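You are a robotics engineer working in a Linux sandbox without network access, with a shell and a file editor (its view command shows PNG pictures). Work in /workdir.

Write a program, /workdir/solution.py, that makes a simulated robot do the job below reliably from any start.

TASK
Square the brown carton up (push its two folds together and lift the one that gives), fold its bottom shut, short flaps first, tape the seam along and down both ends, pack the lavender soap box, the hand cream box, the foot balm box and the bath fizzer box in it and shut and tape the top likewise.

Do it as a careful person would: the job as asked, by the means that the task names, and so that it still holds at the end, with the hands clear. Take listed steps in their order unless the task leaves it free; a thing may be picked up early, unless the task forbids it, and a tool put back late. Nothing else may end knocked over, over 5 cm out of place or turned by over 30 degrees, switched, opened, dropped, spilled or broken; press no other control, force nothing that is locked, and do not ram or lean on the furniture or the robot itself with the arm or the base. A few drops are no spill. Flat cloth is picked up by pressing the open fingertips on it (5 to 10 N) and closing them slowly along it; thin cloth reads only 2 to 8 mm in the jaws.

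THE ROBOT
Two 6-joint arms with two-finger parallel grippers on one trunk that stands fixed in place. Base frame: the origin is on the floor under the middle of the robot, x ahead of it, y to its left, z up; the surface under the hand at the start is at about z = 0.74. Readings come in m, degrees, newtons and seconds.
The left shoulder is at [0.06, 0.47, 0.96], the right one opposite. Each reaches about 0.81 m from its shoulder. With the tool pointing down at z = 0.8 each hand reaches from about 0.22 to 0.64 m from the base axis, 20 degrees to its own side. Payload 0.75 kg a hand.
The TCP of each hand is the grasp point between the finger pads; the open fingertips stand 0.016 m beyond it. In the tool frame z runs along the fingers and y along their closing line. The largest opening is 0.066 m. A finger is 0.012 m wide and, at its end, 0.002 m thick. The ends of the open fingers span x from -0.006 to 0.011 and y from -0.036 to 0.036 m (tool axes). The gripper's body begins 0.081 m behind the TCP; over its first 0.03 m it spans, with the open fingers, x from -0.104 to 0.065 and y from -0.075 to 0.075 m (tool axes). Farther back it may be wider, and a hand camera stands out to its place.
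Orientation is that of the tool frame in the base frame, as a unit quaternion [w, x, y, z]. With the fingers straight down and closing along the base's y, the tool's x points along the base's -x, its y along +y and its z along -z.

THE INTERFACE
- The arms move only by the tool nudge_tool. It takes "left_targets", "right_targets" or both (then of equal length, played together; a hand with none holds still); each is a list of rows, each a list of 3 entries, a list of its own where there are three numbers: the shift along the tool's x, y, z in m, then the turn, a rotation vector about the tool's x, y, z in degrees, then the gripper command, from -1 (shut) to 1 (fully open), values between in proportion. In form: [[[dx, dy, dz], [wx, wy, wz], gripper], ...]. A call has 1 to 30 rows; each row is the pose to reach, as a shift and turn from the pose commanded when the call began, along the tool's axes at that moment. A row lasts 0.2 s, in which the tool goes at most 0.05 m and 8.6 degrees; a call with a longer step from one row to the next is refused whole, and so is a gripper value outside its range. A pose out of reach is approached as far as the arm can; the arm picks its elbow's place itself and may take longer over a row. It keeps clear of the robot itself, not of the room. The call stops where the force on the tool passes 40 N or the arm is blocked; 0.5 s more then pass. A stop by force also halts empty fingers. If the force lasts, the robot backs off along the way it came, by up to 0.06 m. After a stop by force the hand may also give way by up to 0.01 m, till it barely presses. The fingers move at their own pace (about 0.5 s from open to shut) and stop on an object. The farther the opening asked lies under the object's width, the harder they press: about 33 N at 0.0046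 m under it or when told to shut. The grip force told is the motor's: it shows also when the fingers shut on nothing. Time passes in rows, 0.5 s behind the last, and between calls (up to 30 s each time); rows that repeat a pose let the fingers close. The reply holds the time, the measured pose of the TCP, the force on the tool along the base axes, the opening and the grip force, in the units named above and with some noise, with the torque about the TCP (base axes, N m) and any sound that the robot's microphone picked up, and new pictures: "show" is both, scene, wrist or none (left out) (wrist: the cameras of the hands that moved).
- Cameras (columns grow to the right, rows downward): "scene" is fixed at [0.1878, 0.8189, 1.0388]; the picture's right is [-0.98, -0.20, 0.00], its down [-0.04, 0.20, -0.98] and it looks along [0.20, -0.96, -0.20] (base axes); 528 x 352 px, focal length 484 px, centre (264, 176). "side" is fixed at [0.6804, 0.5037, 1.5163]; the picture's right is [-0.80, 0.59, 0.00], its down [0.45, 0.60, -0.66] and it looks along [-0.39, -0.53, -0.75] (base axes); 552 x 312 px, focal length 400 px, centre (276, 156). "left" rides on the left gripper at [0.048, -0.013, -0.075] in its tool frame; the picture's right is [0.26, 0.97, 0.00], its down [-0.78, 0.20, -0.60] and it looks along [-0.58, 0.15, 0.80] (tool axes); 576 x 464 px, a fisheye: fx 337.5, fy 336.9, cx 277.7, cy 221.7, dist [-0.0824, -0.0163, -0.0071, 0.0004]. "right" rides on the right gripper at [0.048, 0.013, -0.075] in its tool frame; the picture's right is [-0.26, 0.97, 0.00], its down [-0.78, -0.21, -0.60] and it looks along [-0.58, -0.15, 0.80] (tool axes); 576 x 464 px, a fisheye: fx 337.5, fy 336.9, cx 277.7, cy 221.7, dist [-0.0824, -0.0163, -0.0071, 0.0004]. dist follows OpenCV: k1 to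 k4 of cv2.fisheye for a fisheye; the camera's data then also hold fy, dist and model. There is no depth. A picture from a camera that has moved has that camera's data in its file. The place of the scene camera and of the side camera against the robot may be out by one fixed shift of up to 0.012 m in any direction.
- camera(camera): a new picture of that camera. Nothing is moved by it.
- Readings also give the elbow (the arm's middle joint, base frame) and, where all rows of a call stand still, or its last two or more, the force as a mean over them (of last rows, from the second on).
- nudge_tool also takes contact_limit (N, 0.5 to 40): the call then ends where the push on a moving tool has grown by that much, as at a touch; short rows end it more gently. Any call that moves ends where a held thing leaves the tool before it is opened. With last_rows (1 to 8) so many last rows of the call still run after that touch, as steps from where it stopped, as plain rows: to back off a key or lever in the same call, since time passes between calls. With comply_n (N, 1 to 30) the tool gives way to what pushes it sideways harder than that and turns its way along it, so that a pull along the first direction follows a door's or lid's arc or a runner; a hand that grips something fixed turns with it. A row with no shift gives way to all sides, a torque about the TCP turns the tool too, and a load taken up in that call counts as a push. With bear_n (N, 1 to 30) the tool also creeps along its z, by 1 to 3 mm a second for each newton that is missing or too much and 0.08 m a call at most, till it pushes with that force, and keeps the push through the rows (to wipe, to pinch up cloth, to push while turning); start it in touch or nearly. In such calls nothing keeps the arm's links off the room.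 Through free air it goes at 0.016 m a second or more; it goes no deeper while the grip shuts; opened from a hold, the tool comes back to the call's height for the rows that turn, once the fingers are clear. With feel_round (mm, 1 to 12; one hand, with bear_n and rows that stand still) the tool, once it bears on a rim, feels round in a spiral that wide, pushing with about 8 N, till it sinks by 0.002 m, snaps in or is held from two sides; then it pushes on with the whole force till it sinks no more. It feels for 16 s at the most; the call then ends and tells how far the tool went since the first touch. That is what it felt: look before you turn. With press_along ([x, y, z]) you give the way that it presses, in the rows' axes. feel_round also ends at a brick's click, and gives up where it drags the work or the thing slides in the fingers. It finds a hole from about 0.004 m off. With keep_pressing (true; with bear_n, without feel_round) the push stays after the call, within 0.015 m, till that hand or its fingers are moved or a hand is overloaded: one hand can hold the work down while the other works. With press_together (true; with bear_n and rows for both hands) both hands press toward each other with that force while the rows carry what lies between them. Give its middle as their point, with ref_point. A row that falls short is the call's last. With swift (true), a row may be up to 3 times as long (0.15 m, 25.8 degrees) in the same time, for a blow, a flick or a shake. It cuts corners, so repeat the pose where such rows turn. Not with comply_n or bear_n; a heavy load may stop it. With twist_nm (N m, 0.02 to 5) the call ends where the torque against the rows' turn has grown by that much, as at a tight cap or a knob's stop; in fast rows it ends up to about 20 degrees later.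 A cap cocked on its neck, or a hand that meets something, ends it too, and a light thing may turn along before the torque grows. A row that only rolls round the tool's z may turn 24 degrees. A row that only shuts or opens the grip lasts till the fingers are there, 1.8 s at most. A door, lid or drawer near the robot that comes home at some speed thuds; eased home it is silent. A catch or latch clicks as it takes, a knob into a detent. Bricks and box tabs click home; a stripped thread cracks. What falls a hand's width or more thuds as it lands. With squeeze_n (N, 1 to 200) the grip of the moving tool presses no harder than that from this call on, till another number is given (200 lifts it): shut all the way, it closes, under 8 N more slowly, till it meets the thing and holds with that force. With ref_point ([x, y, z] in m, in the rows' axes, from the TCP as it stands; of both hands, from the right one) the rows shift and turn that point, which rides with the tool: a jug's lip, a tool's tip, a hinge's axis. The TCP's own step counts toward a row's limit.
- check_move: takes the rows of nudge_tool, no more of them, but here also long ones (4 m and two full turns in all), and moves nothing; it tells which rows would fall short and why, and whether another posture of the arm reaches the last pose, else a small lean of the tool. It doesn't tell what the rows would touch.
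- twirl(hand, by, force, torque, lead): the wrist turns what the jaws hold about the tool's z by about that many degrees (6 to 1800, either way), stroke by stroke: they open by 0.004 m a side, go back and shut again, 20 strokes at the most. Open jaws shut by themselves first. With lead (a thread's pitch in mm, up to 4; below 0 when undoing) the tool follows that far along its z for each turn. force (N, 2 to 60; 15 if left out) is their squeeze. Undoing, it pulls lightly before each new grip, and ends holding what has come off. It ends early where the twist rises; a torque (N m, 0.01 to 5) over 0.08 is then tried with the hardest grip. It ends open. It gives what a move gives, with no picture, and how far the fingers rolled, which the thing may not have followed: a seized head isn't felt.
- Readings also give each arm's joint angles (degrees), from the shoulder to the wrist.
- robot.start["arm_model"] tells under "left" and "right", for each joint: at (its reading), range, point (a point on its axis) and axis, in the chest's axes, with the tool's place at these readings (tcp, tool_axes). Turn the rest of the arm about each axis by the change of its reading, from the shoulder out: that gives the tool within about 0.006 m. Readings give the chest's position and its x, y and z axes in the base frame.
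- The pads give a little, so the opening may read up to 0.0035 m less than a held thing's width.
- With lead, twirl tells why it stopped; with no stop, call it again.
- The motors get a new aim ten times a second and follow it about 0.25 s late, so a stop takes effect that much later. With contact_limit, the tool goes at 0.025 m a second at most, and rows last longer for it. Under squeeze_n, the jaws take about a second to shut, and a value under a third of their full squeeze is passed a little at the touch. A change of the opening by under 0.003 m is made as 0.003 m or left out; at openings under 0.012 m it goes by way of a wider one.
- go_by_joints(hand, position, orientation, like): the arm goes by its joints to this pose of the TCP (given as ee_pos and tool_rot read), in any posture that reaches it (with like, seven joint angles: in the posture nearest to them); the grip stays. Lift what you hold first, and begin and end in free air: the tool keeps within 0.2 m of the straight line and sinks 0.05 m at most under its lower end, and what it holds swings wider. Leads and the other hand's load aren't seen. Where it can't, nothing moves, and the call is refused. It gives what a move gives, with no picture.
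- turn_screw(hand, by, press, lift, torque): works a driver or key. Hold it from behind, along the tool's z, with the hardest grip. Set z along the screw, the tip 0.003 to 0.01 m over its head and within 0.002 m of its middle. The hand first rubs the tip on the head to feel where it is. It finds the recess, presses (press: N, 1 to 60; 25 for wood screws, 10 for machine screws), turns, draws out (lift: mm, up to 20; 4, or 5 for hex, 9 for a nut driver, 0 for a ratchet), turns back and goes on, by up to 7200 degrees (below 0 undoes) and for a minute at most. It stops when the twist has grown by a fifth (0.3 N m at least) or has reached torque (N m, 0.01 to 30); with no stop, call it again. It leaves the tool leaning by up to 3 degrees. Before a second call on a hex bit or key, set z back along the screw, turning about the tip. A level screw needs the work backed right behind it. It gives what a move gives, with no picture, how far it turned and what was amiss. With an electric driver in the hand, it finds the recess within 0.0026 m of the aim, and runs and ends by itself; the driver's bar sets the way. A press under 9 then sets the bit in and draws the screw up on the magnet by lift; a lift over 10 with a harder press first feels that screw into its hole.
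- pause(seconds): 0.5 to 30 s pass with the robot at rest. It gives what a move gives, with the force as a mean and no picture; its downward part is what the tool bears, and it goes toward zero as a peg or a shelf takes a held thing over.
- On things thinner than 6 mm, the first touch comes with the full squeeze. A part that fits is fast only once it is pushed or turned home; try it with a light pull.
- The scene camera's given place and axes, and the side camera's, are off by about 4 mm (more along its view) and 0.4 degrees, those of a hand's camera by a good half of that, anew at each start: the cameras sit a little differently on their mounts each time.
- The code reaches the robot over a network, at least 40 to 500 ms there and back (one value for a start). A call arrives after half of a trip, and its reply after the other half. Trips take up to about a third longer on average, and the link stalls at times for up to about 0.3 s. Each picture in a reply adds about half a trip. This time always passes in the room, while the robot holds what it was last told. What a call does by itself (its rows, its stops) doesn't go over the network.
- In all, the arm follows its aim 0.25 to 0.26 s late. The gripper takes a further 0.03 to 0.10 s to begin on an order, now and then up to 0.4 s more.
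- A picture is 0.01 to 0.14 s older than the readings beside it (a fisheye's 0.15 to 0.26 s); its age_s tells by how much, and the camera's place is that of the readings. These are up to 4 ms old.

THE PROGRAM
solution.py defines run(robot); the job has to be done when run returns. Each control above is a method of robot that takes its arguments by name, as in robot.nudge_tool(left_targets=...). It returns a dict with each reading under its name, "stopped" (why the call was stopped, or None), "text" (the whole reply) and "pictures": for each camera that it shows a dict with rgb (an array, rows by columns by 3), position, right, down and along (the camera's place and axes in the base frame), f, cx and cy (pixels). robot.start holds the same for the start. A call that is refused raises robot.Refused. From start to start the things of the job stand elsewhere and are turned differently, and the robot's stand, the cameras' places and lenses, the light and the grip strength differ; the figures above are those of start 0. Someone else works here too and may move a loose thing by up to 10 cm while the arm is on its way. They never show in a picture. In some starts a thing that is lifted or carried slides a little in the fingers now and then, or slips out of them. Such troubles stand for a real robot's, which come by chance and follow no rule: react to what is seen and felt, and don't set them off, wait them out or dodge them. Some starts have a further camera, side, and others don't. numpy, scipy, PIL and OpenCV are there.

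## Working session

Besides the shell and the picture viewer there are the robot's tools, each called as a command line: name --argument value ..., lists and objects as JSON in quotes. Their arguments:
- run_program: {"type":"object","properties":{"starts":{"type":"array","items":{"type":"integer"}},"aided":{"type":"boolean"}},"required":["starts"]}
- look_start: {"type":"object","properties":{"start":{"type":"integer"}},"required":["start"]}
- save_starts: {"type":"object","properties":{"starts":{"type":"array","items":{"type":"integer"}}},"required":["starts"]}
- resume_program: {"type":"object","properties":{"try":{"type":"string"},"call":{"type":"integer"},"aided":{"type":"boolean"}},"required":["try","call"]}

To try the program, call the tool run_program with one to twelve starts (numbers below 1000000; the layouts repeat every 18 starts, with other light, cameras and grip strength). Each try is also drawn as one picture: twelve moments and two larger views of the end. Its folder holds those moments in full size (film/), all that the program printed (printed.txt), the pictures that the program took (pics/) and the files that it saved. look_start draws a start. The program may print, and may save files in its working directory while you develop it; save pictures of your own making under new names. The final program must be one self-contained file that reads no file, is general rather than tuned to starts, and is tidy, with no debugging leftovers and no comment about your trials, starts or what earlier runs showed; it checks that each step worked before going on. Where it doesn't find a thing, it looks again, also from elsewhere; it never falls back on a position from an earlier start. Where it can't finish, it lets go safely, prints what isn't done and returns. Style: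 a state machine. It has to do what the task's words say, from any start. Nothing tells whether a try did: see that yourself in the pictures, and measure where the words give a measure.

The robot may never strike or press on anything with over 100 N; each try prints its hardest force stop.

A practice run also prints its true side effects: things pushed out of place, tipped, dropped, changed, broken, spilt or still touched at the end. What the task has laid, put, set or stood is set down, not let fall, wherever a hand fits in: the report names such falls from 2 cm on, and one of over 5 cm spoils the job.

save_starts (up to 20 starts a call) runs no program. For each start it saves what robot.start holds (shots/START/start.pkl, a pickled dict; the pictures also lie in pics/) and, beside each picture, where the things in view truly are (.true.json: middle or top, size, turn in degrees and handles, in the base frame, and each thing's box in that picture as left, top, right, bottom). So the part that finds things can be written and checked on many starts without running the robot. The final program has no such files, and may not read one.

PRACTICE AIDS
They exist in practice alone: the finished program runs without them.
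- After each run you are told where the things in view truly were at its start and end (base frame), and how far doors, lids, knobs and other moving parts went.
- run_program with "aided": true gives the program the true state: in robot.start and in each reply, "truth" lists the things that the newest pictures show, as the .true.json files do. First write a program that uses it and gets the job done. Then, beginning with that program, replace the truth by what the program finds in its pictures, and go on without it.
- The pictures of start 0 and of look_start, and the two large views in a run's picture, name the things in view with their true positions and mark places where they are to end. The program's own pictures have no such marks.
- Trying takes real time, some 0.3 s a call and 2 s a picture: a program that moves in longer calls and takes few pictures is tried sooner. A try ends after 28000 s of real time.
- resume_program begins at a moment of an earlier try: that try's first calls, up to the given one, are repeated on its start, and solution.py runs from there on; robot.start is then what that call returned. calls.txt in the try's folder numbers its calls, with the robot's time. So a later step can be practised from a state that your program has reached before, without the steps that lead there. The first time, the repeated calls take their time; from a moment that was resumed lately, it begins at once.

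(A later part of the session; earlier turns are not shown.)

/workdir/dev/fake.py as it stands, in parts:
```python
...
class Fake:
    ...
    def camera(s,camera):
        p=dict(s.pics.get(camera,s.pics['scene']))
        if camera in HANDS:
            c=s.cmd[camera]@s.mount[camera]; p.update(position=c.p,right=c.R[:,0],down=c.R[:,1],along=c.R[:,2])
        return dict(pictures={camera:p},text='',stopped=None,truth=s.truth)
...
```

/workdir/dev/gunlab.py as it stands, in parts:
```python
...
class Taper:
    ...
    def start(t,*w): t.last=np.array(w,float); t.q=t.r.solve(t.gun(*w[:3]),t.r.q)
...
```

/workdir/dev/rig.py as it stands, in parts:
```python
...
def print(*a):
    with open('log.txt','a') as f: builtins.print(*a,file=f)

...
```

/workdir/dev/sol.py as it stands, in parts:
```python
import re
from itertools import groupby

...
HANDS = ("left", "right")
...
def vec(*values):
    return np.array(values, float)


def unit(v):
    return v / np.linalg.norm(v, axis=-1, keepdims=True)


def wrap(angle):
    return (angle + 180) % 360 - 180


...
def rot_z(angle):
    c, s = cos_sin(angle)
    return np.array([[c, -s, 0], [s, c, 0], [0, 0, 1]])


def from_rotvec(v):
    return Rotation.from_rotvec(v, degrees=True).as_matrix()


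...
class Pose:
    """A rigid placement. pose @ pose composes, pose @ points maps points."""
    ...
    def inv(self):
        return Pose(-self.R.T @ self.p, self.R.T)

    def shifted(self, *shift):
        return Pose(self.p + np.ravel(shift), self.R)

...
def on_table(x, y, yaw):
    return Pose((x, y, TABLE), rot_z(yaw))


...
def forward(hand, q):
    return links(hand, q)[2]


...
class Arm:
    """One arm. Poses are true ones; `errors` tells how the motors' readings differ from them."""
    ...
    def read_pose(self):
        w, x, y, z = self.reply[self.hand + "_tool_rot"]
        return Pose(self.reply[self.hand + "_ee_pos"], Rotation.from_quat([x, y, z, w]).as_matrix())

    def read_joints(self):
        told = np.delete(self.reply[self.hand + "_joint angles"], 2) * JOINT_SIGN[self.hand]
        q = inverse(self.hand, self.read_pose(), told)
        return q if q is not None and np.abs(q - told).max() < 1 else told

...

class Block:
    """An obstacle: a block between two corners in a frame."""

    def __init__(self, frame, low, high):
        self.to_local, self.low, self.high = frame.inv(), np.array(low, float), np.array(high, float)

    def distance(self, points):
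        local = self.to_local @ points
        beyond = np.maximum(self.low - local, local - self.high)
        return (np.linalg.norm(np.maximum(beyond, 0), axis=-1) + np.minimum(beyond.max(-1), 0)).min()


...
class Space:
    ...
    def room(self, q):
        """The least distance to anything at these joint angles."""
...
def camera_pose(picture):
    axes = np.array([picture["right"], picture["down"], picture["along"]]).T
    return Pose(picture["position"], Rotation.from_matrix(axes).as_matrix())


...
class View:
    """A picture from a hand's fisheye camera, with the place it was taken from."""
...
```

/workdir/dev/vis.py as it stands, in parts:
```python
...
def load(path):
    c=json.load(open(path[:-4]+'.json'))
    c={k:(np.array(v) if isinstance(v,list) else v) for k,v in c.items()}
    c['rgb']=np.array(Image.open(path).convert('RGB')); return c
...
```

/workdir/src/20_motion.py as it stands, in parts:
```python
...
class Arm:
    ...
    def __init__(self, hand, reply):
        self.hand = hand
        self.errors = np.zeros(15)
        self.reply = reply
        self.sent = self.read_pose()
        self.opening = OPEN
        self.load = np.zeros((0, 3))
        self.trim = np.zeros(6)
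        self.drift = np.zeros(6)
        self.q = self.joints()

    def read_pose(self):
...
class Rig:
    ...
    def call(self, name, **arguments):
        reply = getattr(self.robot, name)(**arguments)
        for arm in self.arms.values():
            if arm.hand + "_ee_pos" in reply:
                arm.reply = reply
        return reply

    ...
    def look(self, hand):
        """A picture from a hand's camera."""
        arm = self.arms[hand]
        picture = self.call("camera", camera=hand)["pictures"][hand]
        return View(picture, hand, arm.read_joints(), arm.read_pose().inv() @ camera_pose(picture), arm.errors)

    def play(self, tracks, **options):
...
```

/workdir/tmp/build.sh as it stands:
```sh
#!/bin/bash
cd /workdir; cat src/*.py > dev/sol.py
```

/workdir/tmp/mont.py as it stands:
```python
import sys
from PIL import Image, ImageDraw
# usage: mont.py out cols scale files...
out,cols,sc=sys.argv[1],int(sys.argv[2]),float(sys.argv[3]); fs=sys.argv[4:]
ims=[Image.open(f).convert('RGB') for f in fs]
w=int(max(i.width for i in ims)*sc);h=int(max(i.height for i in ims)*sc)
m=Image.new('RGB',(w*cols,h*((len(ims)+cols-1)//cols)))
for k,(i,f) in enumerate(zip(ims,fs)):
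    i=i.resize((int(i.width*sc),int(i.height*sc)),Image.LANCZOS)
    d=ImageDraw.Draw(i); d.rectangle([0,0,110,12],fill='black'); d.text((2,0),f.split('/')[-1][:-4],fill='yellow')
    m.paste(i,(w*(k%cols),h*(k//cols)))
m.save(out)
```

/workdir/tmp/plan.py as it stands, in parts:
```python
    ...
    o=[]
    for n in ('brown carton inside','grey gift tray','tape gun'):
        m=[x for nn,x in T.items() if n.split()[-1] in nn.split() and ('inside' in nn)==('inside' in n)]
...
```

View /workdir/tmp/a.png

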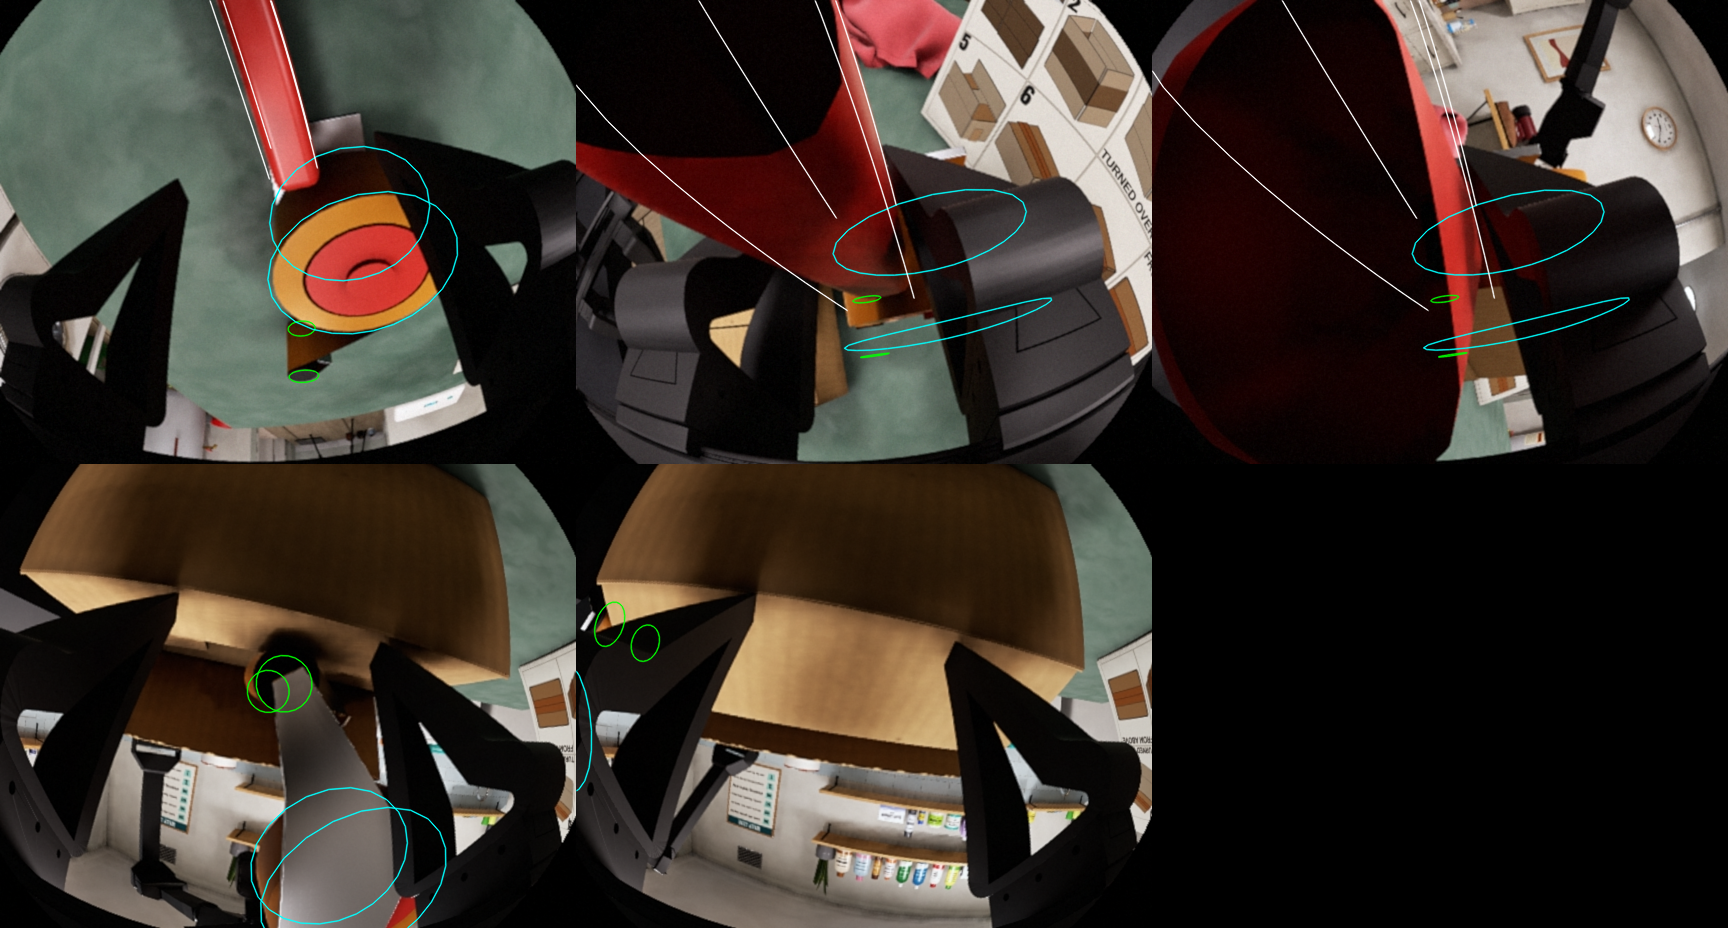

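```bash
cd /workdir
python3 - <<'E'
import sys; sys.path.insert(0,'/workdir/dev'); sys.dont_write_bytecode=True
from lab import *
import glob
j,_,_,tr=pickle.load(open(max(glob.glob('snaps/1092.0_*'),key=os.path.getmtime),'rb')); print(tr['tape gun'])
j,_,_,tr=pickle.load(open(max(glob.glob('snaps/980.0_*'),key=os.path.getmtime),'rb')); print(tr['tape gun'])
E
ls runs/03[3-7]*/v_*right* runs/04[01]*/v_*right* 2>/dev/null
```

```text
{'name': 'tape gun', 'centre': [0.303, -0.028, 0.993], 'size': [0.307, 0.125, 0.058], 'yaw': 108.0, 'tilt': 97, 'foot_top_z': [0.832, 1.153], 'handles': [[0.291, -0.035, 1.087]]}
{'name': 'tape gun', 'centre': [0.474, -0.432, 0.769], 'size': [0.307, 0.125, 0.058], 'yaw': -3.0, 'tilt': 0, 'foot_top_z': [0.74, 0.798], 'handles': [[0.38, -0.444, 0.769]]}
runs/033_start1/v_255_right.png
runs/034_start1/v_268_right_top.png
```

```bash
cd /workdir && python3 tmp/mont.py tmp/a.png 4 0.75 runs/050_start1/v_hover_*.png runs/050_start1/v_held_*.png runs/050_start1/v_in_*.png
```

```text
(no output)
```

View /workdir/tmp/a.png

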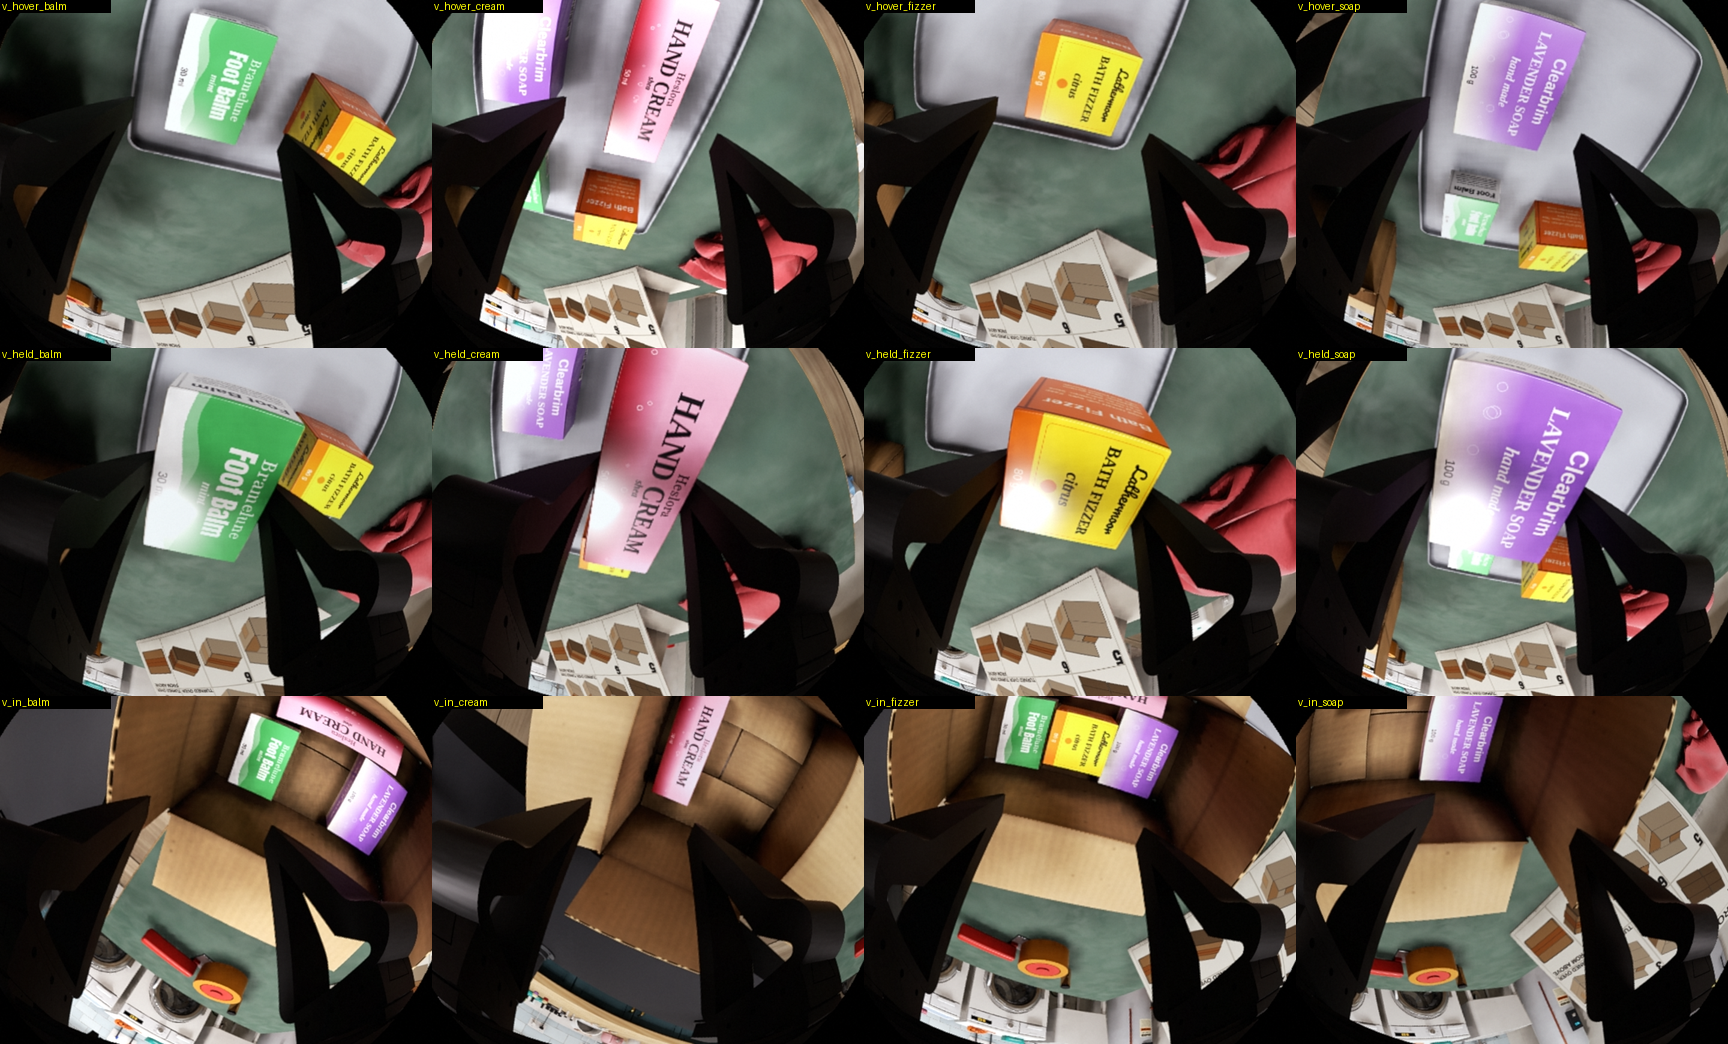

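```bash
cd /workdir && cat > tmp/col.py <<'E'
import sys,pickle,json,glob; sys.path.insert(0,'dev'); sys.dont_write_bytecode=True
from sol import *
from PIL import Image
def truth(k):
    T={}
    for f in glob.glob(f'shots/{k}/pics/*.true.json'):
        t=json.load(open(f)); T.update({x['name']:x for x in (t if isinstance(t,list) else t.get('things',t))})
    return T
def views(k):
    st=pickle.load(open(f'shots/{k}/start.pkl','rb')); out=[]
    for c in HANDS:
        p=st['pictures'][c]; a=Arm(c,st); out.append(View(p,c,a.read_joints(),a.read_pose().inv()@camera_pose(p),np.zeros(15)))
    return out
if __name__=='__main__':
    tiles=[]
    for k in range(18):
        o=[]
        for v in views(k):
            im=cv2.GaussianBlur(v.rgb,(0,0),1).astype(float)[v.clear>0]; t=im.sum(1)+30; r,g,b=im.T
            m=((g-r)/t>.03)&(t>150); c=((r-b)/t>.08)&(g>.68*r)&(r>120)
            o.append('mat %s g-r %s g-b %s | card %s'%(np.median(im[m],0).astype(int),np.round(np.percentile((g-r)[m]/t[m],(5,50,95)),2),np.round(np.median((g-b)[m]/t[m]),2),np.median(im[c],0).astype(int)))
        print(k,*o,sep='  ||  ')
        if k in (0,2,5,9,14,17): tiles.append(np.vstack([v.rgb for v in views(k)]))
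    Image.fromarray(np.hstack(tiles)).resize((1728,464)).save('tmp/a.png')
E
python3 tmp/col.py
```

```text
0  ||  mat [107 132 115] g-r [0.04 0.06 0.07] g-b 0.04 | card [211 173 122]  ||  mat [ 99 116 103] g-r [0.04 0.05 0.06] g-b 0.04 | card [219 174 122]
1  ||  mat [ 90 107  95] g-r [0.04 0.05 0.06] g-b 0.04 | card [142 121  94]  ||  mat [ 88 104  92] g-r [0.04 0.05 0.06] g-b 0.04 | card [192 152 103]
2  ||  mat [149 167 149] g-r [0.03 0.04 0.05] g-b 0.04 | card [231 184 149]  ||  mat [127 150 139] g-r [0.04 0.05 0.06] g-b 0.02 | card [198 176 132]
3  ||  mat [103 126 110] g-r [0.05 0.06 0.07] g-b 0.04 | card [157 138 107]  ||  mat [116 140 121] g-r [0.05 0.06 0.07] g-b 0.04 | card [252 205 140]
4  ||  mat [111 130 113] g-r [0.04 0.05 0.06] g-b 0.04 | card [165 139 109]  ||  mat [121 144 126] g-r [0.04 0.05 0.07] g-b 0.04 | card [237 195 140]
5  ||  mat [ 99 120 113] g-r [0.05 0.06 0.07] g-b 0.02 | card [166 133  99]  ||  mat [ 95 115 107] g-r [0.05 0.06 0.07] g-b 0.02 | card [205 166 123]
6  ||  mat [ 97 123 125] g-r [0.05 0.07 0.08] g-b -0.01 | card [229 191 145]  ||  mat [ 86 101  97] g-r [0.04 0.05 0.06] g-b 0.02 | card [191 147 108]
7  ||  mat [113 129 112] g-r [0.03 0.04 0.05] g-b 0.04 | card [210 164 112]  ||  mat [104 127 113] g-r [0.05 0.06 0.07] g-b 0.04 | card [194 158 113]
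8  ||  mat [117 143 128] g-r [0.05 0.06 0.07] g-b 0.04 | card [167 147 121]  ||  mat [112 144 136] g-r [0.06 0.07 0.09] g-b 0.02 | card [224 204 156]
9  ||  mat [149 180 178] g-r [0.05 0.06 0.07] g-b 0.0 | card [251 223 185]  ||  mat [133 168 165] g-r [0.06 0.07 0.08] g-b 0.0 | card [225 204 166]
10  ||  mat [ 91 117 106] g-r [0.06 0.07 0.09] g-b 0.03 | card [200 169 114]  ||  mat [ 76 100  91] g-r [0.06 0.08 0.09] g-b 0.03 | card [170 145 101]
11  ||  mat [118 149 146] g-r [0.06 0.07 0.08] g-b 0.01 | card [224 195 150]  ||  mat [111 140 134] g-r [0.05 0.07 0.08] g-b 0.01 | card [231 204 159]
12  ||  mat [ 88 111 100] g-r [0.05 0.07 0.09] g-b 0.03 | card [153 140 106]  ||  mat [106 123 104] g-r [0.03 0.04 0.06] g-b 0.05 | card [221 180 124]
13  ||  mat [106 129 120] g-r [0.05 0.06 0.07] g-b 0.02 | card [202 165 118]  ||  mat [108 141 131] g-r [0.05 0.08 0.09] g-b 0.02 | card [221 194 139]
14  ||  mat [107 131 114] g-r [0.04 0.06 0.11] g-b 0.05 | card [165 145 111]  ||  mat [133 180 171] g-r [0.03 0.09 0.11] g-b 0.02 | card [225 216 156]
15  ||  mat [126 157 153] g-r [0.05 0.07 0.08] g-b 0.01 | card [216 196 162]  ||  mat [142 174 166] g-r [0.05 0.06 0.08] g-b 0.01 | card [236 212 171]
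16  ||  mat [108 131 122] g-r [0.05 0.06 0.07] g-b 0.02 | card [188 163 125]  ||  mat [107 139 128] g-r [0.06 0.08 0.09] g-b 0.02 | card [228 194 139]
17  ||  mat [105 138 139] g-r [0.05 0.08 0.09] g-b -0.0 | card [223 197 146]  ||  mat [101 130 124] g-r [0.06 0.08 0.09] g-b 0.02 | card [223 188 136]
```

View /workdir/tmp/a.png

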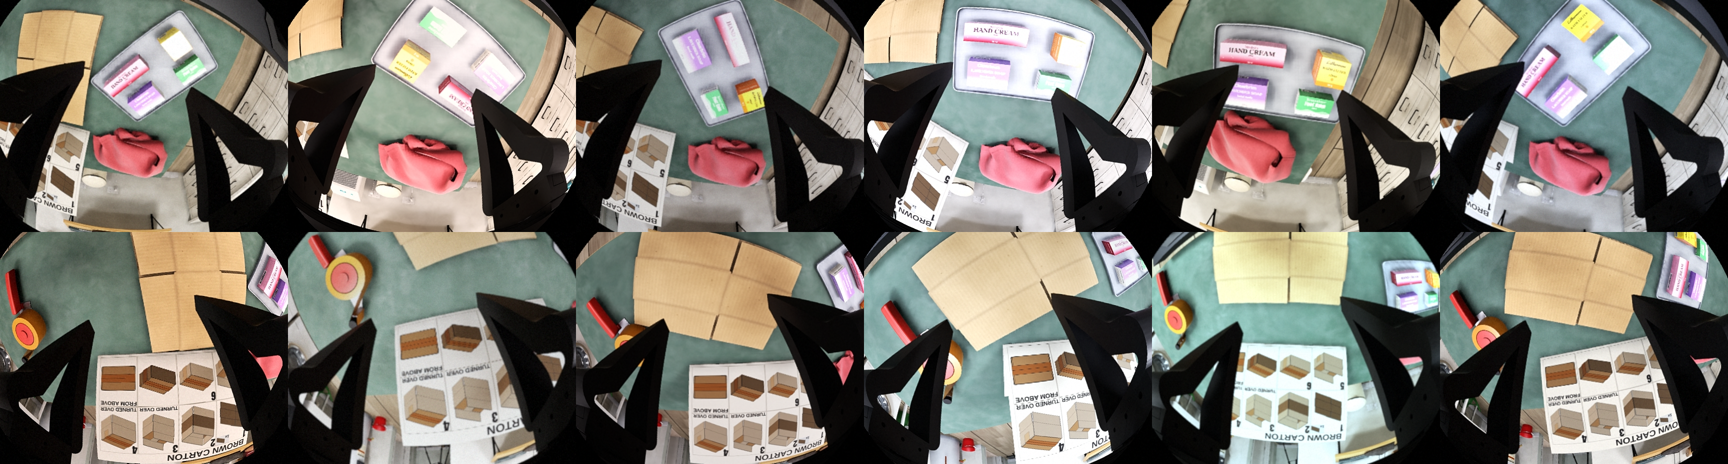

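```bash
cd /workdir
grep -v "^   carton\|^   !" runs/022_start1/log.txt | cut -c1-150 | head -24; grep "^   carton" runs/022_start1/log.txt | grep -o "carton#[0-9]* [a-z0-9]*\|lw=[0-9]*" | tr '\n' ' '; echo; grep -v "^   carton\|^   !" runs/025_start1/log.txt | cut -c1-150 | head -20;  grep "^   carton" runs/025_start1/log.txt | grep -o "carton#[0-9]* [a-z0-9]*\|lw=[0-9]*" | tr '\n' ' '
```

```text
resumed square 51
#60 t=156.0 down l e[-0.4 -2.4  7.7] 0.7° F[-11.    9.8  13.4] w0.0 r e[ 1.9 -0.4  6.4] 1.0° F[-12.7  -6.2  22.4] w65.1
    tips [-107.163   -3.849    2.195] [249.548  -2.14    7.374] span 356.8
#61 t=159.8 touch l e[27.5 25.4  1.5] 3.5° F[-2.2 11.9  4.5] w0.0 r e[ 7.4 -8.2  5.1] 1.3° F[-4.4 -7.  10.5] w66.0
    tips [-86.345  -3.172   2.408] [250.895   3.672   7.675] span 337.4
#64 t=163.0 f9 l e[29.6 26.3  3.7] 3.6° F[-1.5 13.7  9.2] w0.0 r e[  6.5 -16.6  -3.9] 2.2° F[-1.5 -8.8 -4.4] w66.0
    tips [-84.833  -2.481   2.49 ] [250.655   4.579  25.192] span 336.3
#66 t=165.3 th25 l e[14.4 11.9  5.4] 1.7° F[-2.3  8.9  9.6] w0.0 r e[  6.1 -17.3  -2.2] 2.5° F[-2.7 -8.8 -2.6] w66.0
    tips [-87.037  -1.471   2.52 ] [243.032   3.684  63.588] span 335.7
#68 t=167.8 th45 l e[16.3 13.6  5.6] 1.8° F[-1.6  7.1  7.4] w0.0 r e[  5.7 -10.8   1.1] 1.7° F[-0.4 -3.7 -3.1] w66.0
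    tips [-89.176  -0.044   2.755] [210.007  -0.085 105.342] span 316.3
#70 t=170.3 th65 l e[15.  11.8  5.4] 1.6° F[-2.8  6.7  7.7] w0.0 r e[ 6.1 -8.5  2.8] 1.8° F[-2.5 -3.  -1. ] w66.0
    tips [-87.13   -0.914   2.563] [169.159  -1.585 132.979] span 287.6
#72 t=173.2 th90 l e[15.  11.8  5.3] 1.6° F[-2.3  8.3  8. ] w0.0 r e[  9.3 -10.    7. ] 2.1° F[-4.  -4.7  3.5] w66.0
    tips [-87.129  -0.912   2.463] [112.563   0.409 147.255] span 246.7
SNAP popped call 75 t 175.7
carton#62 touch lw=2 carton#65 f9 lw=8 carton#67 th25 lw=12 carton#69 th45 lw=42 carton#71 th65 lw=65 carton#73 th90 lw=90 
resumed popped 75
#76 t=180.5 sprung l e[-0.4 -0.   5.4] 0.5° F[-8.5  9.1 11.2] w0.0 r e[ 3.  -3.3 -1.9] 0.9° F[ 4.7  1.5 -3.2] w66.0
    tips [-86.989  -0.425   2.468] [262.746   4.017 128.76 ]
#79 t=186.6 caged l e[-0.2 -0.2  5.4] 0.4° F[-8.4  8.  12. ] w0.0 r e[ 7.7 -3.2  6.4] 1.4° F[ 0.1 -0.8  2.2] w66.0
    tips [-86.859  -0.185   2.458] [170.124   8.86  108.496]
#81 t=191.3 94 l e[16.9 12.6  4.7] 3.0° F[6.3 1.4 3. ] w0.0 r e[20.1 -7.8 28.1] 4.5° F[-3.9 -7.2 19.1] w66.0
    tips [-87.038   0.006   2.375] [ 50.247   4.599 148.764]
#83 t=195.0 alone l e[-1.  -3.1 -9.6] 1.0° F[ 1.2  0.1 -2.3] w0.0 r e[20.1 -6.5 27.4] 4.7° F[-1.5 -3.7 17.7] w66.0
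    tips [-253.87    -0.398  240.477] [ 48.937   4.292 148.223]
#85 t=197.5 112 l e[-0.9 -2.8 -7.5] 0.9° F[ 1.  -0.7 -2.1] w0.0 r e[12.5  5.  22.3] 4.0° F[-0.9  1.   9.2] w66.0
    tips [-254.218   -0.304  242.543] [ -4.14    4.059 129.48 ]
felt 118.97218058029935
#87 t=200.0 135 l e[-1.2 -2.7 -6.2] 1.0° F[-0.1  0.3 -2.1] w0.0 r e[19.4 -3.9 29.6] 4.1° F[-9.2 -8.9 19.1] w66.0
    tips [-254.27    -0.702  243.852] [-29.394  18.244 108.733]
felt 133.39237690123093
   box#92 [ 0.451 -0.065  0.814] yaw -106.6 up [ 0.003 -1.    -0.001] rms 0.9 bbf=0 btf=0 bw=89 fbf=0 ftf=0 lbf=0 ltf=0 lw=90 rbf=0 rtf=0 rw=90
SNAP turn call 93 t 212.9
ends up [ 0.003  0.001 -1.   ]
#103 t=242.2 squeezed l e[18.4 17.1  2. ] 3.2° F[-0.1  8.1  2.6] w0.0 r e[  7.  -11.4  -2.9] 2.0° F[-5.3 -7.9  2.3] w66.0
#105 t=247.1 half l e[-1.3  0.2  2.9] 0.9° F[-4.7  3.8  0.1] w0.0 r e[ 2.9 -0.6  1.7] 1.1° F[-4.7 -1.1  0.6] w66.0
carton#77 sprung lw=41 carton#80 caged lw=41 carton#82 94 lw=92 carton#84 alone lw=92 carton#86 112 lw=120 carton#88 135 lw=135 
```

```bash
cd /workdir && cp -r src /tmp/src_ctx6 && cp dev/sol.py dev/sol_old.py && cat > src/30_camera.py <<'E'


# ----------------------------------------------------------------- cameras

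MAT_COLOUR = vec(105, 130, 118)
FINGER_CORNERS = np.array([(-0.003, 0, 0.016), (0.009, 0, 0.016), (0.009, 0.003, 0.016), (-0.003, 0.003, 0.016),
                           (-0.024, 0.001, -0.05), (0.032, 0.003, -0.045), (0.032, 0.025, -0.045), (-0.024, 0.025, -0.05),
                           (0.02, 0.025, -0.07), (-0.017, 0.025, -0.075), (-0.017, 0.005, -0.075)])


def camera_pose(picture):
    axes = np.array([picture["right"], picture["down"], picture["along"]]).T
    return Pose(picture["position"], Rotation.from_matrix(axes).as_matrix())


def true_camera(hand, joints, mount, errors):
    """A hand camera's place, from the joints as read and the arm's errors."""
    tool = forward(hand, joints + errors[:6]).shifted(errors[6:9])
    return tool @ Pose(mount.p + errors[9:12], from_rotvec(errors[12:15]) @ mount.R)


class View:
    """A picture from a hand's fisheye camera, with the place it was taken from."""

    def __init__(self, picture, arm):
        self.focal, self.centre = vec(picture["f"], picture["fy"]), vec(picture["cx"], picture["cy"])
        self.dist = np.array(picture["dist"], float)
        self.hand, self.joints, self.mount = arm.hand, arm.read_joints(), arm.read_pose().inv() @ camera_pose(picture)
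        self.pose = true_camera(arm.hand, self.joints, self.mount, arm.errors)
        self.rgb = np.asarray(picture["rgb"])
        self.clear = self.unobstructed(arm.width)
        self.gains = arm.gains = self.white_balance(arm.gains)

    def bend(self, angle):
        t = np.minimum(angle, 1.25) ** 2
        k = self.dist
        return 1 + t * (k[0] + t * (k[1] + t * (k[2] + t * k[3])))

    def project(self, points, pose=None):
        q = (pose or self.pose).inv() @ points
        radius = np.hypot(q[..., 0], q[..., 1]) + 1e-12
        angle = np.arctan2(radius, q[..., 2])
        return self.centre + self.focal * q[..., :2] * (angle * self.bend(angle) / radius)[..., None]

    def unobstructed(self, opening):
        """1 where the picture shows the room, 0 on the fingers and outside the lens's circle."""
        mask = np.zeros(self.rgb.shape[:2], np.uint8)
        cv2.circle(mask, tuple(int(v) for v in self.centre), 305, 1, -1)
        for side in (-1, 1):
            corners = (FINGER_CORNERS + (0, opening / 2, 0)) * (1, side, 1)
            hull = cv2.convexHull(self.project(corners, self.mount).astype(np.int32))
            cv2.fillConvexPoly(mask, hull, 0)
            cv2.polylines(mask, [hull], True, 0, 26)
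        mask[:2] = mask[-2:] = mask[:, :2] = mask[:, -2:] = 0
        return mask

    def white_balance(self, gains):
        """Gains that give the green table top its usual colour; the given ones where too little of it shows."""
        pixels = cv2.blur(self.rgb, (3, 3))[::3, ::3][self.clear[::3, ::3] > 0].astype(float)
        (r, g, b), total = pixels.T, pixels.sum(1) + 30
        green = (np.abs((g - r) / total - 0.08) < 0.05) & (np.abs((g - b) / total - 0.02) < 0.05) & (total > 170)
        return MAT_COLOUR / np.median(pixels[green], axis=0) if green.sum() > 1500 else gains

    def colours(self):
        return cv2.GaussianBlur(self.rgb.astype(np.float32), (0, 0), 0.8) * self.gains.astype(np.float32)

    def evidence(self, test):
        """A picture of how well each pixel passes a colour test, from -1 to 1; 0 where the room is hidden."""
        colours = self.colours()
        r, g, b = (colours / (colours.sum(2, keepdims=True) + 30)).transpose(2, 0, 1)
        return np.clip(test(r, g, b), -1, 1).astype(np.float32) * self.clear

    def sample(self, image, points, pose=None):
        """An image's values at a grid of points in the room."""
        pixels = self.project(points, pose).astype(np.float32)
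        return cv2.remap(image, pixels[..., 0], pixels[..., 1], cv2.INTER_LINEAR)

    def shows(self, pixels):
        return map_coordinates(self.clear, [pixels[..., 1], pixels[..., 0]], order=0) > 0


def is_mat(r, g, b):
    return np.minimum((g - r - 0.032) / 0.03, (0.16 - (g - r)) / 0.03)


def is_not_mat(r, g, b):
    return -is_mat(r, g, b)


def is_card(r, g, b):
    return np.minimum((2 * r - g - b - 0.05) / 0.13, (g - b - 0.02) / 0.04)


def is_red(r, g, b):
    return np.minimum((r - 2 * g + b - 0.08) / 0.1, (r - b - 0.06) / 0.06)


def is_grey(r, g, b):
    return np.minimum(is_not_mat(r, g, b), np.minimum(0.05 - (r - b), r + g + b - 0.88) / 0.03)


# ---------------------------------------------------------------- outlines

def plan_grid(frame, reach, step, height):
    """Points of a level square grid in a frame; rows follow y, columns x."""
    axis = np.arange(-round(reach / step), round(reach / step) + 1) * step
    x, y = np.meshgrid(axis, axis)
    return frame @ np.stack([x, y, np.full_like(x, height)], -1)


def match_plan(evidence, grid, parts, yaws):
    """Where on the table convex parts, seen from above, best fit evidence laid out on a grid. Returns (place, score)."""
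    step = grid[0, 1, 0] - grid[0, 0, 0]
    half = int(np.linalg.norm(np.vstack(parts)[:, :2], axis=1).max() / step) + 6
    best = (None, -np.inf)
    for yaw in yaws:
        inside = np.zeros((2 * half + 1,) * 2, np.uint8)
        for part in parts:
            corners = 8 * (half + (part @ rot_z(yaw).T)[:, :2] / step)
            cv2.fillConvexPoly(inside, cv2.convexHull(np.round(corners).astype(np.int32)), 1, shift=3)
        band = np.ones((9, 9), np.uint8)
        kernel = 2.0 * inside - 0.5 * cv2.erode(inside, band) - cv2.dilate(inside, band)
        score = cv2.filter2D(evidence, -1, kernel / np.abs(kernel).sum(), borderType=cv2.BORDER_CONSTANT)
        if score.max() > best[1]:
            best = (on_table(*grid[np.unravel_index(score.argmax(), score.shape)][:2], yaw), score.max())
    return best


def find_edges(view, image, pixels, normal, span, least):
    """The strongest fall of an image along each normal, within span pixels, and which of them are clear edges."""
    steps = np.arange(-span, span + 0.01, 0.5)
    lines = pixels[:, None] + steps[None, :, None] * normal[:, None]
    values = map_coordinates(image, [lines[..., 1], lines[..., 0]], order=1)
    seen = view.shows(lines)
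    fall = (values[:, :-4] - values[:, 4:]) * (seen[:, :-4] & seen[:, 4:])
    best = (fall * (1 - 0.3 * np.abs(steps[2:-2]) / span)).argmax(1)
    inner, rows = np.clip(best, 1, fall.shape[1] - 2), np.arange(len(pixels))
    a, b, c = (fall[rows, inner + k] for k in (-1, 0, 1))
    offset = steps[inner + 2] + 0.5 * np.clip(0.5 * (a - c) / np.minimum(a - 2 * b + c, -1e-6), -1, 1)
    return pixels + offset[:, None] * normal, (best == inner) & (b > least)


def outline(view, parts):
    """Points on the outline of convex parts in a view, as weights of their corners, with their pixels and normals."""
    corners = np.vstack(parts)
    ahead = unit(corners.mean(0) - view.pose.p)
    across = unit(np.cross(view.pose.R[:, 1], ahead))
    local = (corners - view.pose.p) @ np.array([across, np.cross(ahead, across), ahead]).T
    flat = local[:, :2] / np.maximum(local[:, 2:], 0.005)
    firsts = np.cumsum([0] + [len(part) for part in parts])
    hulls = [a + cv2.convexHull(flat[a:b].astype(np.float32), returnPoints=False).ravel() for a, b in zip(firsts, firsts[1:])]
    sides = [(hull, np.roll(hull, -1), unit((flat[np.roll(hull, -1)] - flat[hull])[:, ::-1] * (1, -1) + 1e-12)) for hull in hulls]
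    ends, shares = [], []
    for i, j, outward in (side for hull in sides for side in zip(*hull)):
        count = int(np.linalg.norm(corners[j] - corners[i]) / 0.006 + 0.7)
        t = (np.arange(count)[:, None] + 0.5) / max(count, 1)
        between = local[i] + t * (local[j] - local[i])
        beside = between[:, :2] / np.maximum(between[:, 2:], 0.005) + 0.008 * outward
        free = np.all([((beside[:, None] - flat[a]) * n).sum(2).max(1) > 0 for a, _, n in sides], axis=0)
        ends += [(i, j)] * free.sum()
        shares += list(t[free])
    first, last = np.eye(len(corners))[np.reshape(ends, (-1, 2)).astype(int).T]
    weights = first + np.reshape(shares, (-1, 1)) * (last - first)
    pixels = view.project(weights @ corners)
    normal = unit(view.project((weights + 0.01 * (last - first)) @ corners) - pixels)[:, ::-1] * (1, -1)
    seen = view.shows(pixels)
    return weights[seen], pixels[seen], normal[seen]


def fit_outline(views, test, model, spread, spans=(22, 14, 9, 5, 4, 3)):
    """Fit model(x), a list of convex parts, to the edges of a colour. x starts at 0 and is expected within `spread`.

    Returns x, the share of the outline in view that lies on an edge, and the number of points that do."""
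    images, x = [view.evidence(test) for view in views], np.zeros(len(spread))

    def misfit(x):
        corners = np.vstack(model(x * spread))
        return np.concatenate([((view.project(weights @ corners) - found) * normal).sum(1)
                               for view, weights, found, normal in edges] + [x])

    for span in spans:
        edges, count = [], 0
        for view, image in zip(views, images):
            weights, pixels, normal = outline(view, model(x * spread))
            found, used = find_edges(view, image, pixels, normal, span, 0.45)
            edges.append((view, weights[used], found[used], normal[used]))
            count += len(pixels)
        x = least_squares(misfit, x, loss="cauchy", f_scale=span / 4, max_nfev=10, diff_step=None).x
    fits = (np.abs(misfit(x)[:-len(x)]) < 2).sum()
    return x * spread, fits / max(count, 1), fits


def moved(place, x, y, yaw):
    """A place on the table, shifted and turned about itself."""
    return Pose(place.p + (x, y, 0), rot_z(yaw) @ place.R)
E
cat > src/40_flat.py <<'E'


# --------------------------------------------------------- the flat carton
# Its frame lies on the table under the middle of the front wall, which faces down. x runs from the near fold
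# (front wall to left wall) to the far fold (right wall to back wall); the bottom flaps lie toward -y.

LENGTH, WIDTH, FLAP, BOARD = 0.2, 0.14, 0.07, 0.0035
NEAR_FOLD, FAR_FOLD, FLAT_TOP = -0.1, 0.239, 0.0125
FLAT_MIDDLE = vec(0.0695, 0, FLAT_TOP)
FLAT_BLOCK = ((NEAR_FOLD, -0.121, 0), (FAR_FOLD, 0.121, FLAT_TOP))


def flat_edges():
    """Points on the upper layer's edges, their outward normals, and which of them lie on the slots."""
    lines = [((-0.1, -0.042), (-0.1, 0.042), (-1, 0), False), ((0.239, -0.046), (0.239, 0.046), (1, 0), False)]
    for s in (1, -1):
        lines += [((-0.09, s * 0.1175), (0.03, s * 0.1175), (0, s), False),
                  ((0.048, s * 0.121), (0.23, s * 0.121), (0, s), False),
                  ((-0.097, s * 0.056), (-0.097, s * 0.112), (-1, 0), False),
                  ((0.236, s * 0.056), (0.236, s * 0.115), (1, 0), False),
                  ((0.0364, s * 0.056), (0.0364, s * 0.112), (1, 0), True),
                  ((0.0418, s * 0.056), (0.0418, s * 0.115), (-1, 0), True)]
    points, outward, slot = [], [], []
    for a, b, normal, is_slot in lines:
        for x, y in np.linspace(a, b, int(np.hypot(b[0] - a[0], b[1] - a[1]) / 0.006)):
            points.append((x, y, np.interp(x, (-0.1, 0.039), (0.0075, FLAT_TOP))))
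            outward.append((*normal, 0))
            slot.append(is_slot)
    return np.array(points), np.array(outward, float), np.array(slot)


def spot_flat(view, near=(0.4, -0.2), reach=0.42):
    """The flat carton's rough place, in either of its two senses, and how well it shows."""
    grid = plan_grid(on_table(*near[:2], 0), reach, 0.005, FLAT_TOP)
    place, score = match_plan(view.sample(view.evidence(is_card), grid), grid,
                              [corners_of(*FLAT_BLOCK) - FLAT_MIDDLE], range(-180, 0, 3))
    return place @ Pose((-FLAT_MIDDLE[0], 0, 0)), score


def camera_over_flat(view, guess):
    """Fit the camera to the flat carton's edges. Returns its pose in the carton's frame and the edge points that fit."""
    points, outward, slot = flat_edges()
    image, start, x = view.colours()[..., 0], guess.inv() @ view.pose, np.zeros(6)

    def pose(x):
        return Pose(start.p + x[3:], from_rotvec(x[:3]) @ start.R)

    def misfit(x):
        across = ((view.project(points[used], pose(x)) - found[used]) * normal[used]).sum(1)
        return np.r_[across, x[:3] / 6, x[3:] / 0.03]

    for span in (20, 14, 8, 8, 4, 3, 3):
        pixels = view.project(points, pose(x))
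        normal = unit(view.project(points + 0.001 * outward @ rot_z(-90), pose(x)) - pixels)[:, ::-1] * (-1, 1)
        found, used = find_edges(view, image, pixels, normal, span, 12)
        used &= ~slot | (span < 6)
        x = least_squares(misfit, x, loss="soft_l1", f_scale=span / 8, max_nfev=12).x
    fits = np.zeros(len(points), bool)
    fits[used] = np.abs(misfit(x)[:-6]) < 1.2
    return pose(x), fits


def sight_flat(view, near):
    """The camera's pose in the flat carton's frame, or None where the picture doesn't show enough of it."""
    _, outward, slot = flat_edges()
    guess = spot_flat(view, near @ FLAT_MIDDLE, 0.31)[0]
    seen = [camera_over_flat(view, place) for place in (guess, guess @ Pose((2 * FLAT_MIDDLE[0], 0, 0), rot_z(180)))]
    pose, fits = max(seen, key=lambda s: s[1].sum() + 3 * s[1][slot].sum())
    sides = [(fits & ~slot & (outward @ n > 0.5)).sum() for n in ((1, 0, 0), (-1, 0, 0), (0, 1, 0), (0, -1, 0))]
    return pose if fits.sum() > 85 and fits[slot].sum() > 8 and sorted(sides)[1] > 6 else None


# ---------------------------------------------------------------- the tray
# Its frame lies on the table under its middle, x along its length.

TRAY_FLOOR = 0.004
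TRAY_BLOCK = ((-0.145, -0.095, 0), (0.145, 0.095, 0.012))
TRAY_SHAPE = np.array([(sx * (x + 0.012 * c), sy * (y + 0.012 * s), z)
                       for x, y, z in ((0.133, 0.083, 0.0105), (0.126, 0.076, 0))
                       for c, s in map(cos_sin, (0, 45, 90)) for sx in (-1, 1) for sy in (-1, 1)])


def spot_tray(view, near=(0.42, 0.2), reach=0.4):
    """The tray's rough place and how well it shows."""
    grid = plan_grid(on_table(*near[:2], 0), reach, 0.005, 0.008)
    return match_plan(view.sample(view.evidence(is_grey), grid), grid, [TRAY_SHAPE], range(0, 180, 3))


def sight_tray(view, near):
    """The camera's pose in the tray's frame, or None where the picture doesn't show enough of it."""
    guess = spot_tray(view, near.p, 0.28)[0]
    guess = guess @ Pose(R=rot_z(180 * (abs(wrap(guess.yaw - near.yaw)) > 90)))

    def place(x):
        return guess @ Pose(x[:3], from_rotvec(x[3:]))

    x, share, count = fit_outline([view], is_not_mat, lambda x: [place(x) @ TRAY_SHAPE], vec(0.03, 0.03, 0.03, 6, 6, 6))
    return place(x).inv() @ view.pose if share > 0.62 and count > 85 else None
E
python3 - <<'E'
p='/workdir/src/25_space.py'; s=open(p).read()
s=s.replace('''class Block:
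''','''def corners_of(low, high):
    return np.array(list(product(*zip(low, high))), float)


class Block:
''',1); open(p,'w').write(s)
p='/workdir/src/10_geometry.py'; s=open(p).read()
s=s.replace('from itertools import groupby','from itertools import groupby, product'); open(p,'w').write(s)
p='/workdir/src/20_motion.py'; s=open(p).read()
s=s.replace('''        self.drift = np.zeros(6)
''','''        self.drift = np.zeros(6)
        self.gains = np.ones(3)
''').replace('''        arm = self.arms[hand]
        picture = self.call("camera", camera=hand)["pictures"][hand]
        return View(picture, hand, arm.read_joints(), arm.read_pose().inv() @ camera_pose(picture), arm.errors)
''','''        return View(self.call("camera", camera=hand)["pictures"][hand], self.arms[hand])
'''); open(p,'w').write(s)
p='/workdir/tmp/col.py'; s=open(p).read()
s=s.replace("View(p,c,a.read_joints(),a.read_pose().inv()@camera_pose(p),np.zeros(15))","View(p,a)"); open(p,'w').write(s)
E
tmp/build.sh; cat > tmp/p1.py <<'E'
from col import *
import time
def draw(im,v,P,c,pose=None):
    for u in v.project(P,pose): cv2.circle(im,tuple(np.round(u*4).astype(int)),4,c,-1,cv2.LINE_AA,2)
if __name__=='__main__':
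  tiles=[]
  for k in range(18):
    l,r=views(k); t0=time.time(); T=truth(k); tr=T.get('grey gift tray')
    g,sc=spot_tray(l); c=sight_tray(l,g); f,fs=spot_flat(r); cf=sight_flat(r,f)
    print(k,'tray %.2f'%sc,np.round(g.p[:2],2),int(g.yaw),c is not None,tr and (tr['centre'],tr['yaw'],tr['size']),'flat %.2f'%fs,np.round(f@FLAT_MIDDLE,2)[:2],int(f.yaw),cf is not None,'%.1fs'%(time.time()-t0))
    im=l.rgb.copy()
    if c is not None:
        P=l.pose@c.inv(); w,px,n=outline(l,[P@TRAY_SHAPE]); draw(im,l,w@(P@TRAY_SHAPE),(255,0,0))
    if k in (0,2,5,9,14,17): tiles.append(np.vstack([im[:330],np.repeat((127+127*l.evidence(is_not_mat)[:330,:,None]).astype(np.uint8),3,2)]))
  Image.fromarray(np.vstack([np.hstack(tiles[:3]),np.hstack(tiles[3:])])).resize((1400,1070)).save('tmp/a.png')
E
python3 tmp/p1.py
```

```text
0 tray 0.71 [0.37 0.16] 144 True ([0.378, 0.187, 0.746], 146.0, [0.29, 0.19, 0.012]) flat 0.44 [ 0.44 -0.08] -6 True 0.6s
1 tray 0.46 [0.44 0.3 ] 117 True None flat 0.64 [ 0.4  -0.14] -108 True 0.5s
2 tray 0.41 [0.39 0.16] 66 True ([0.382, 0.145, 0.746], -113.0, [0.29, 0.19, 0.012]) flat 0.18 [ 0.3  -0.28] -78 False 0.6s
3 tray 0.51 [0.38 0.17] 99 True ([0.393, 0.189, 0.746], -85.0, [0.29, 0.19, 0.012]) flat 0.60 [ 0.46 -0.18] -105 True 0.5s
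4 tray 0.58 [0.48 0.24] 6 True ([0.493, 0.245, 0.746], 6.0, [0.29, 0.19, 0.012]) flat 0.63 [ 0.44 -0.2 ] -75 True 0.6s
5 tray 0.59 [0.44 0.08] 36 True ([0.435, 0.09, 0.746], 37.0, [0.29, 0.19, 0.012]) flat 0.60 [ 0.41 -0.3 ] -117 True 0.5s
6 tray 0.51 [0.37 0.26] 174 True ([0.393, 0.242, 0.746], 172.0, [0.29, 0.19, 0.012]) flat 0.71 [ 0.29 -0.19] -123 True 0.5s
7 tray 0.56 [0.4  0.24] 159 True ([0.41, 0.243, 0.746], -19.0, [0.29, 0.19, 0.012]) flat 0.72 [ 0.4  -0.22] -105 True 0.6s
8 tray 0.51 [0.54 0.2 ] 162 True ([0.526, 0.161, 0.746], 156.0, [0.29, 0.19, 0.012]) flat 0.55 [ 0.54 -0.3 ] -66 True 0.5s
9 tray 0.56 [0.39 0.08] 99 True ([0.379, 0.075, 0.746], 102.0, [0.29, 0.19, 0.012]) flat 0.46 [ 0.36 -0.33] -75 True 0.5s
10 tray 0.50 [0.46 0.14] 9 True ([0.454, 0.121, 0.746], 14.0, [0.29, 0.19, 0.012]) flat 0.63 [ 0.38 -0.22] -75 True 0.5s
11 tray 0.56 [0.42 0.25] 29 True ([0.437, 0.253, 0.746], 29.0, [0.29, 0.19, 0.012]) flat 0.54 [ 0.42 -0.13] -144 True 0.5s
12 tray 0.52 [0.4  0.21] 18 True ([0.4, 0.196, 0.746], 19.0, [0.29, 0.19, 0.012]) flat 0.66 [ 0.47 -0.19] -72 True 0.5s
13 tray 0.67 [0.38 0.16] 141 True ([0.38, 0.146, 0.746], 140.0, [0.29, 0.19, 0.012]) flat 0.68 [ 0.37 -0.24] -102 True 0.5s
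14 tray 0.49 [0.48 0.15] 93 True ([0.477, 0.144, 0.746], 95.0, [0.29, 0.19, 0.012]) flat 0.53 [ 0.34 -0.26] -105 True 0.5s
15 tray 0.52 [0.48 0.32] 87 True ([0.481, 0.31, 0.746], 88.0, [0.29, 0.19, 0.012]) flat 0.51 [ 0.42 -0.15] -81 True 0.5s
16 tray 0.58 [0.39 0.18] 63 True ([0.378, 0.173, 0.746], -112.0, [0.29, 0.19, 0.012]) flat 0.70 [ 0.38 -0.24] -87 True 0.6s
17 tray 0.54 [0.4  0.12] 153 True ([0.384, 0.104, 0.746], 159.0, [0.29, 0.19, 0.012]) flat 0.72 [ 0.4  -0.25] -117 True 0.5s
```

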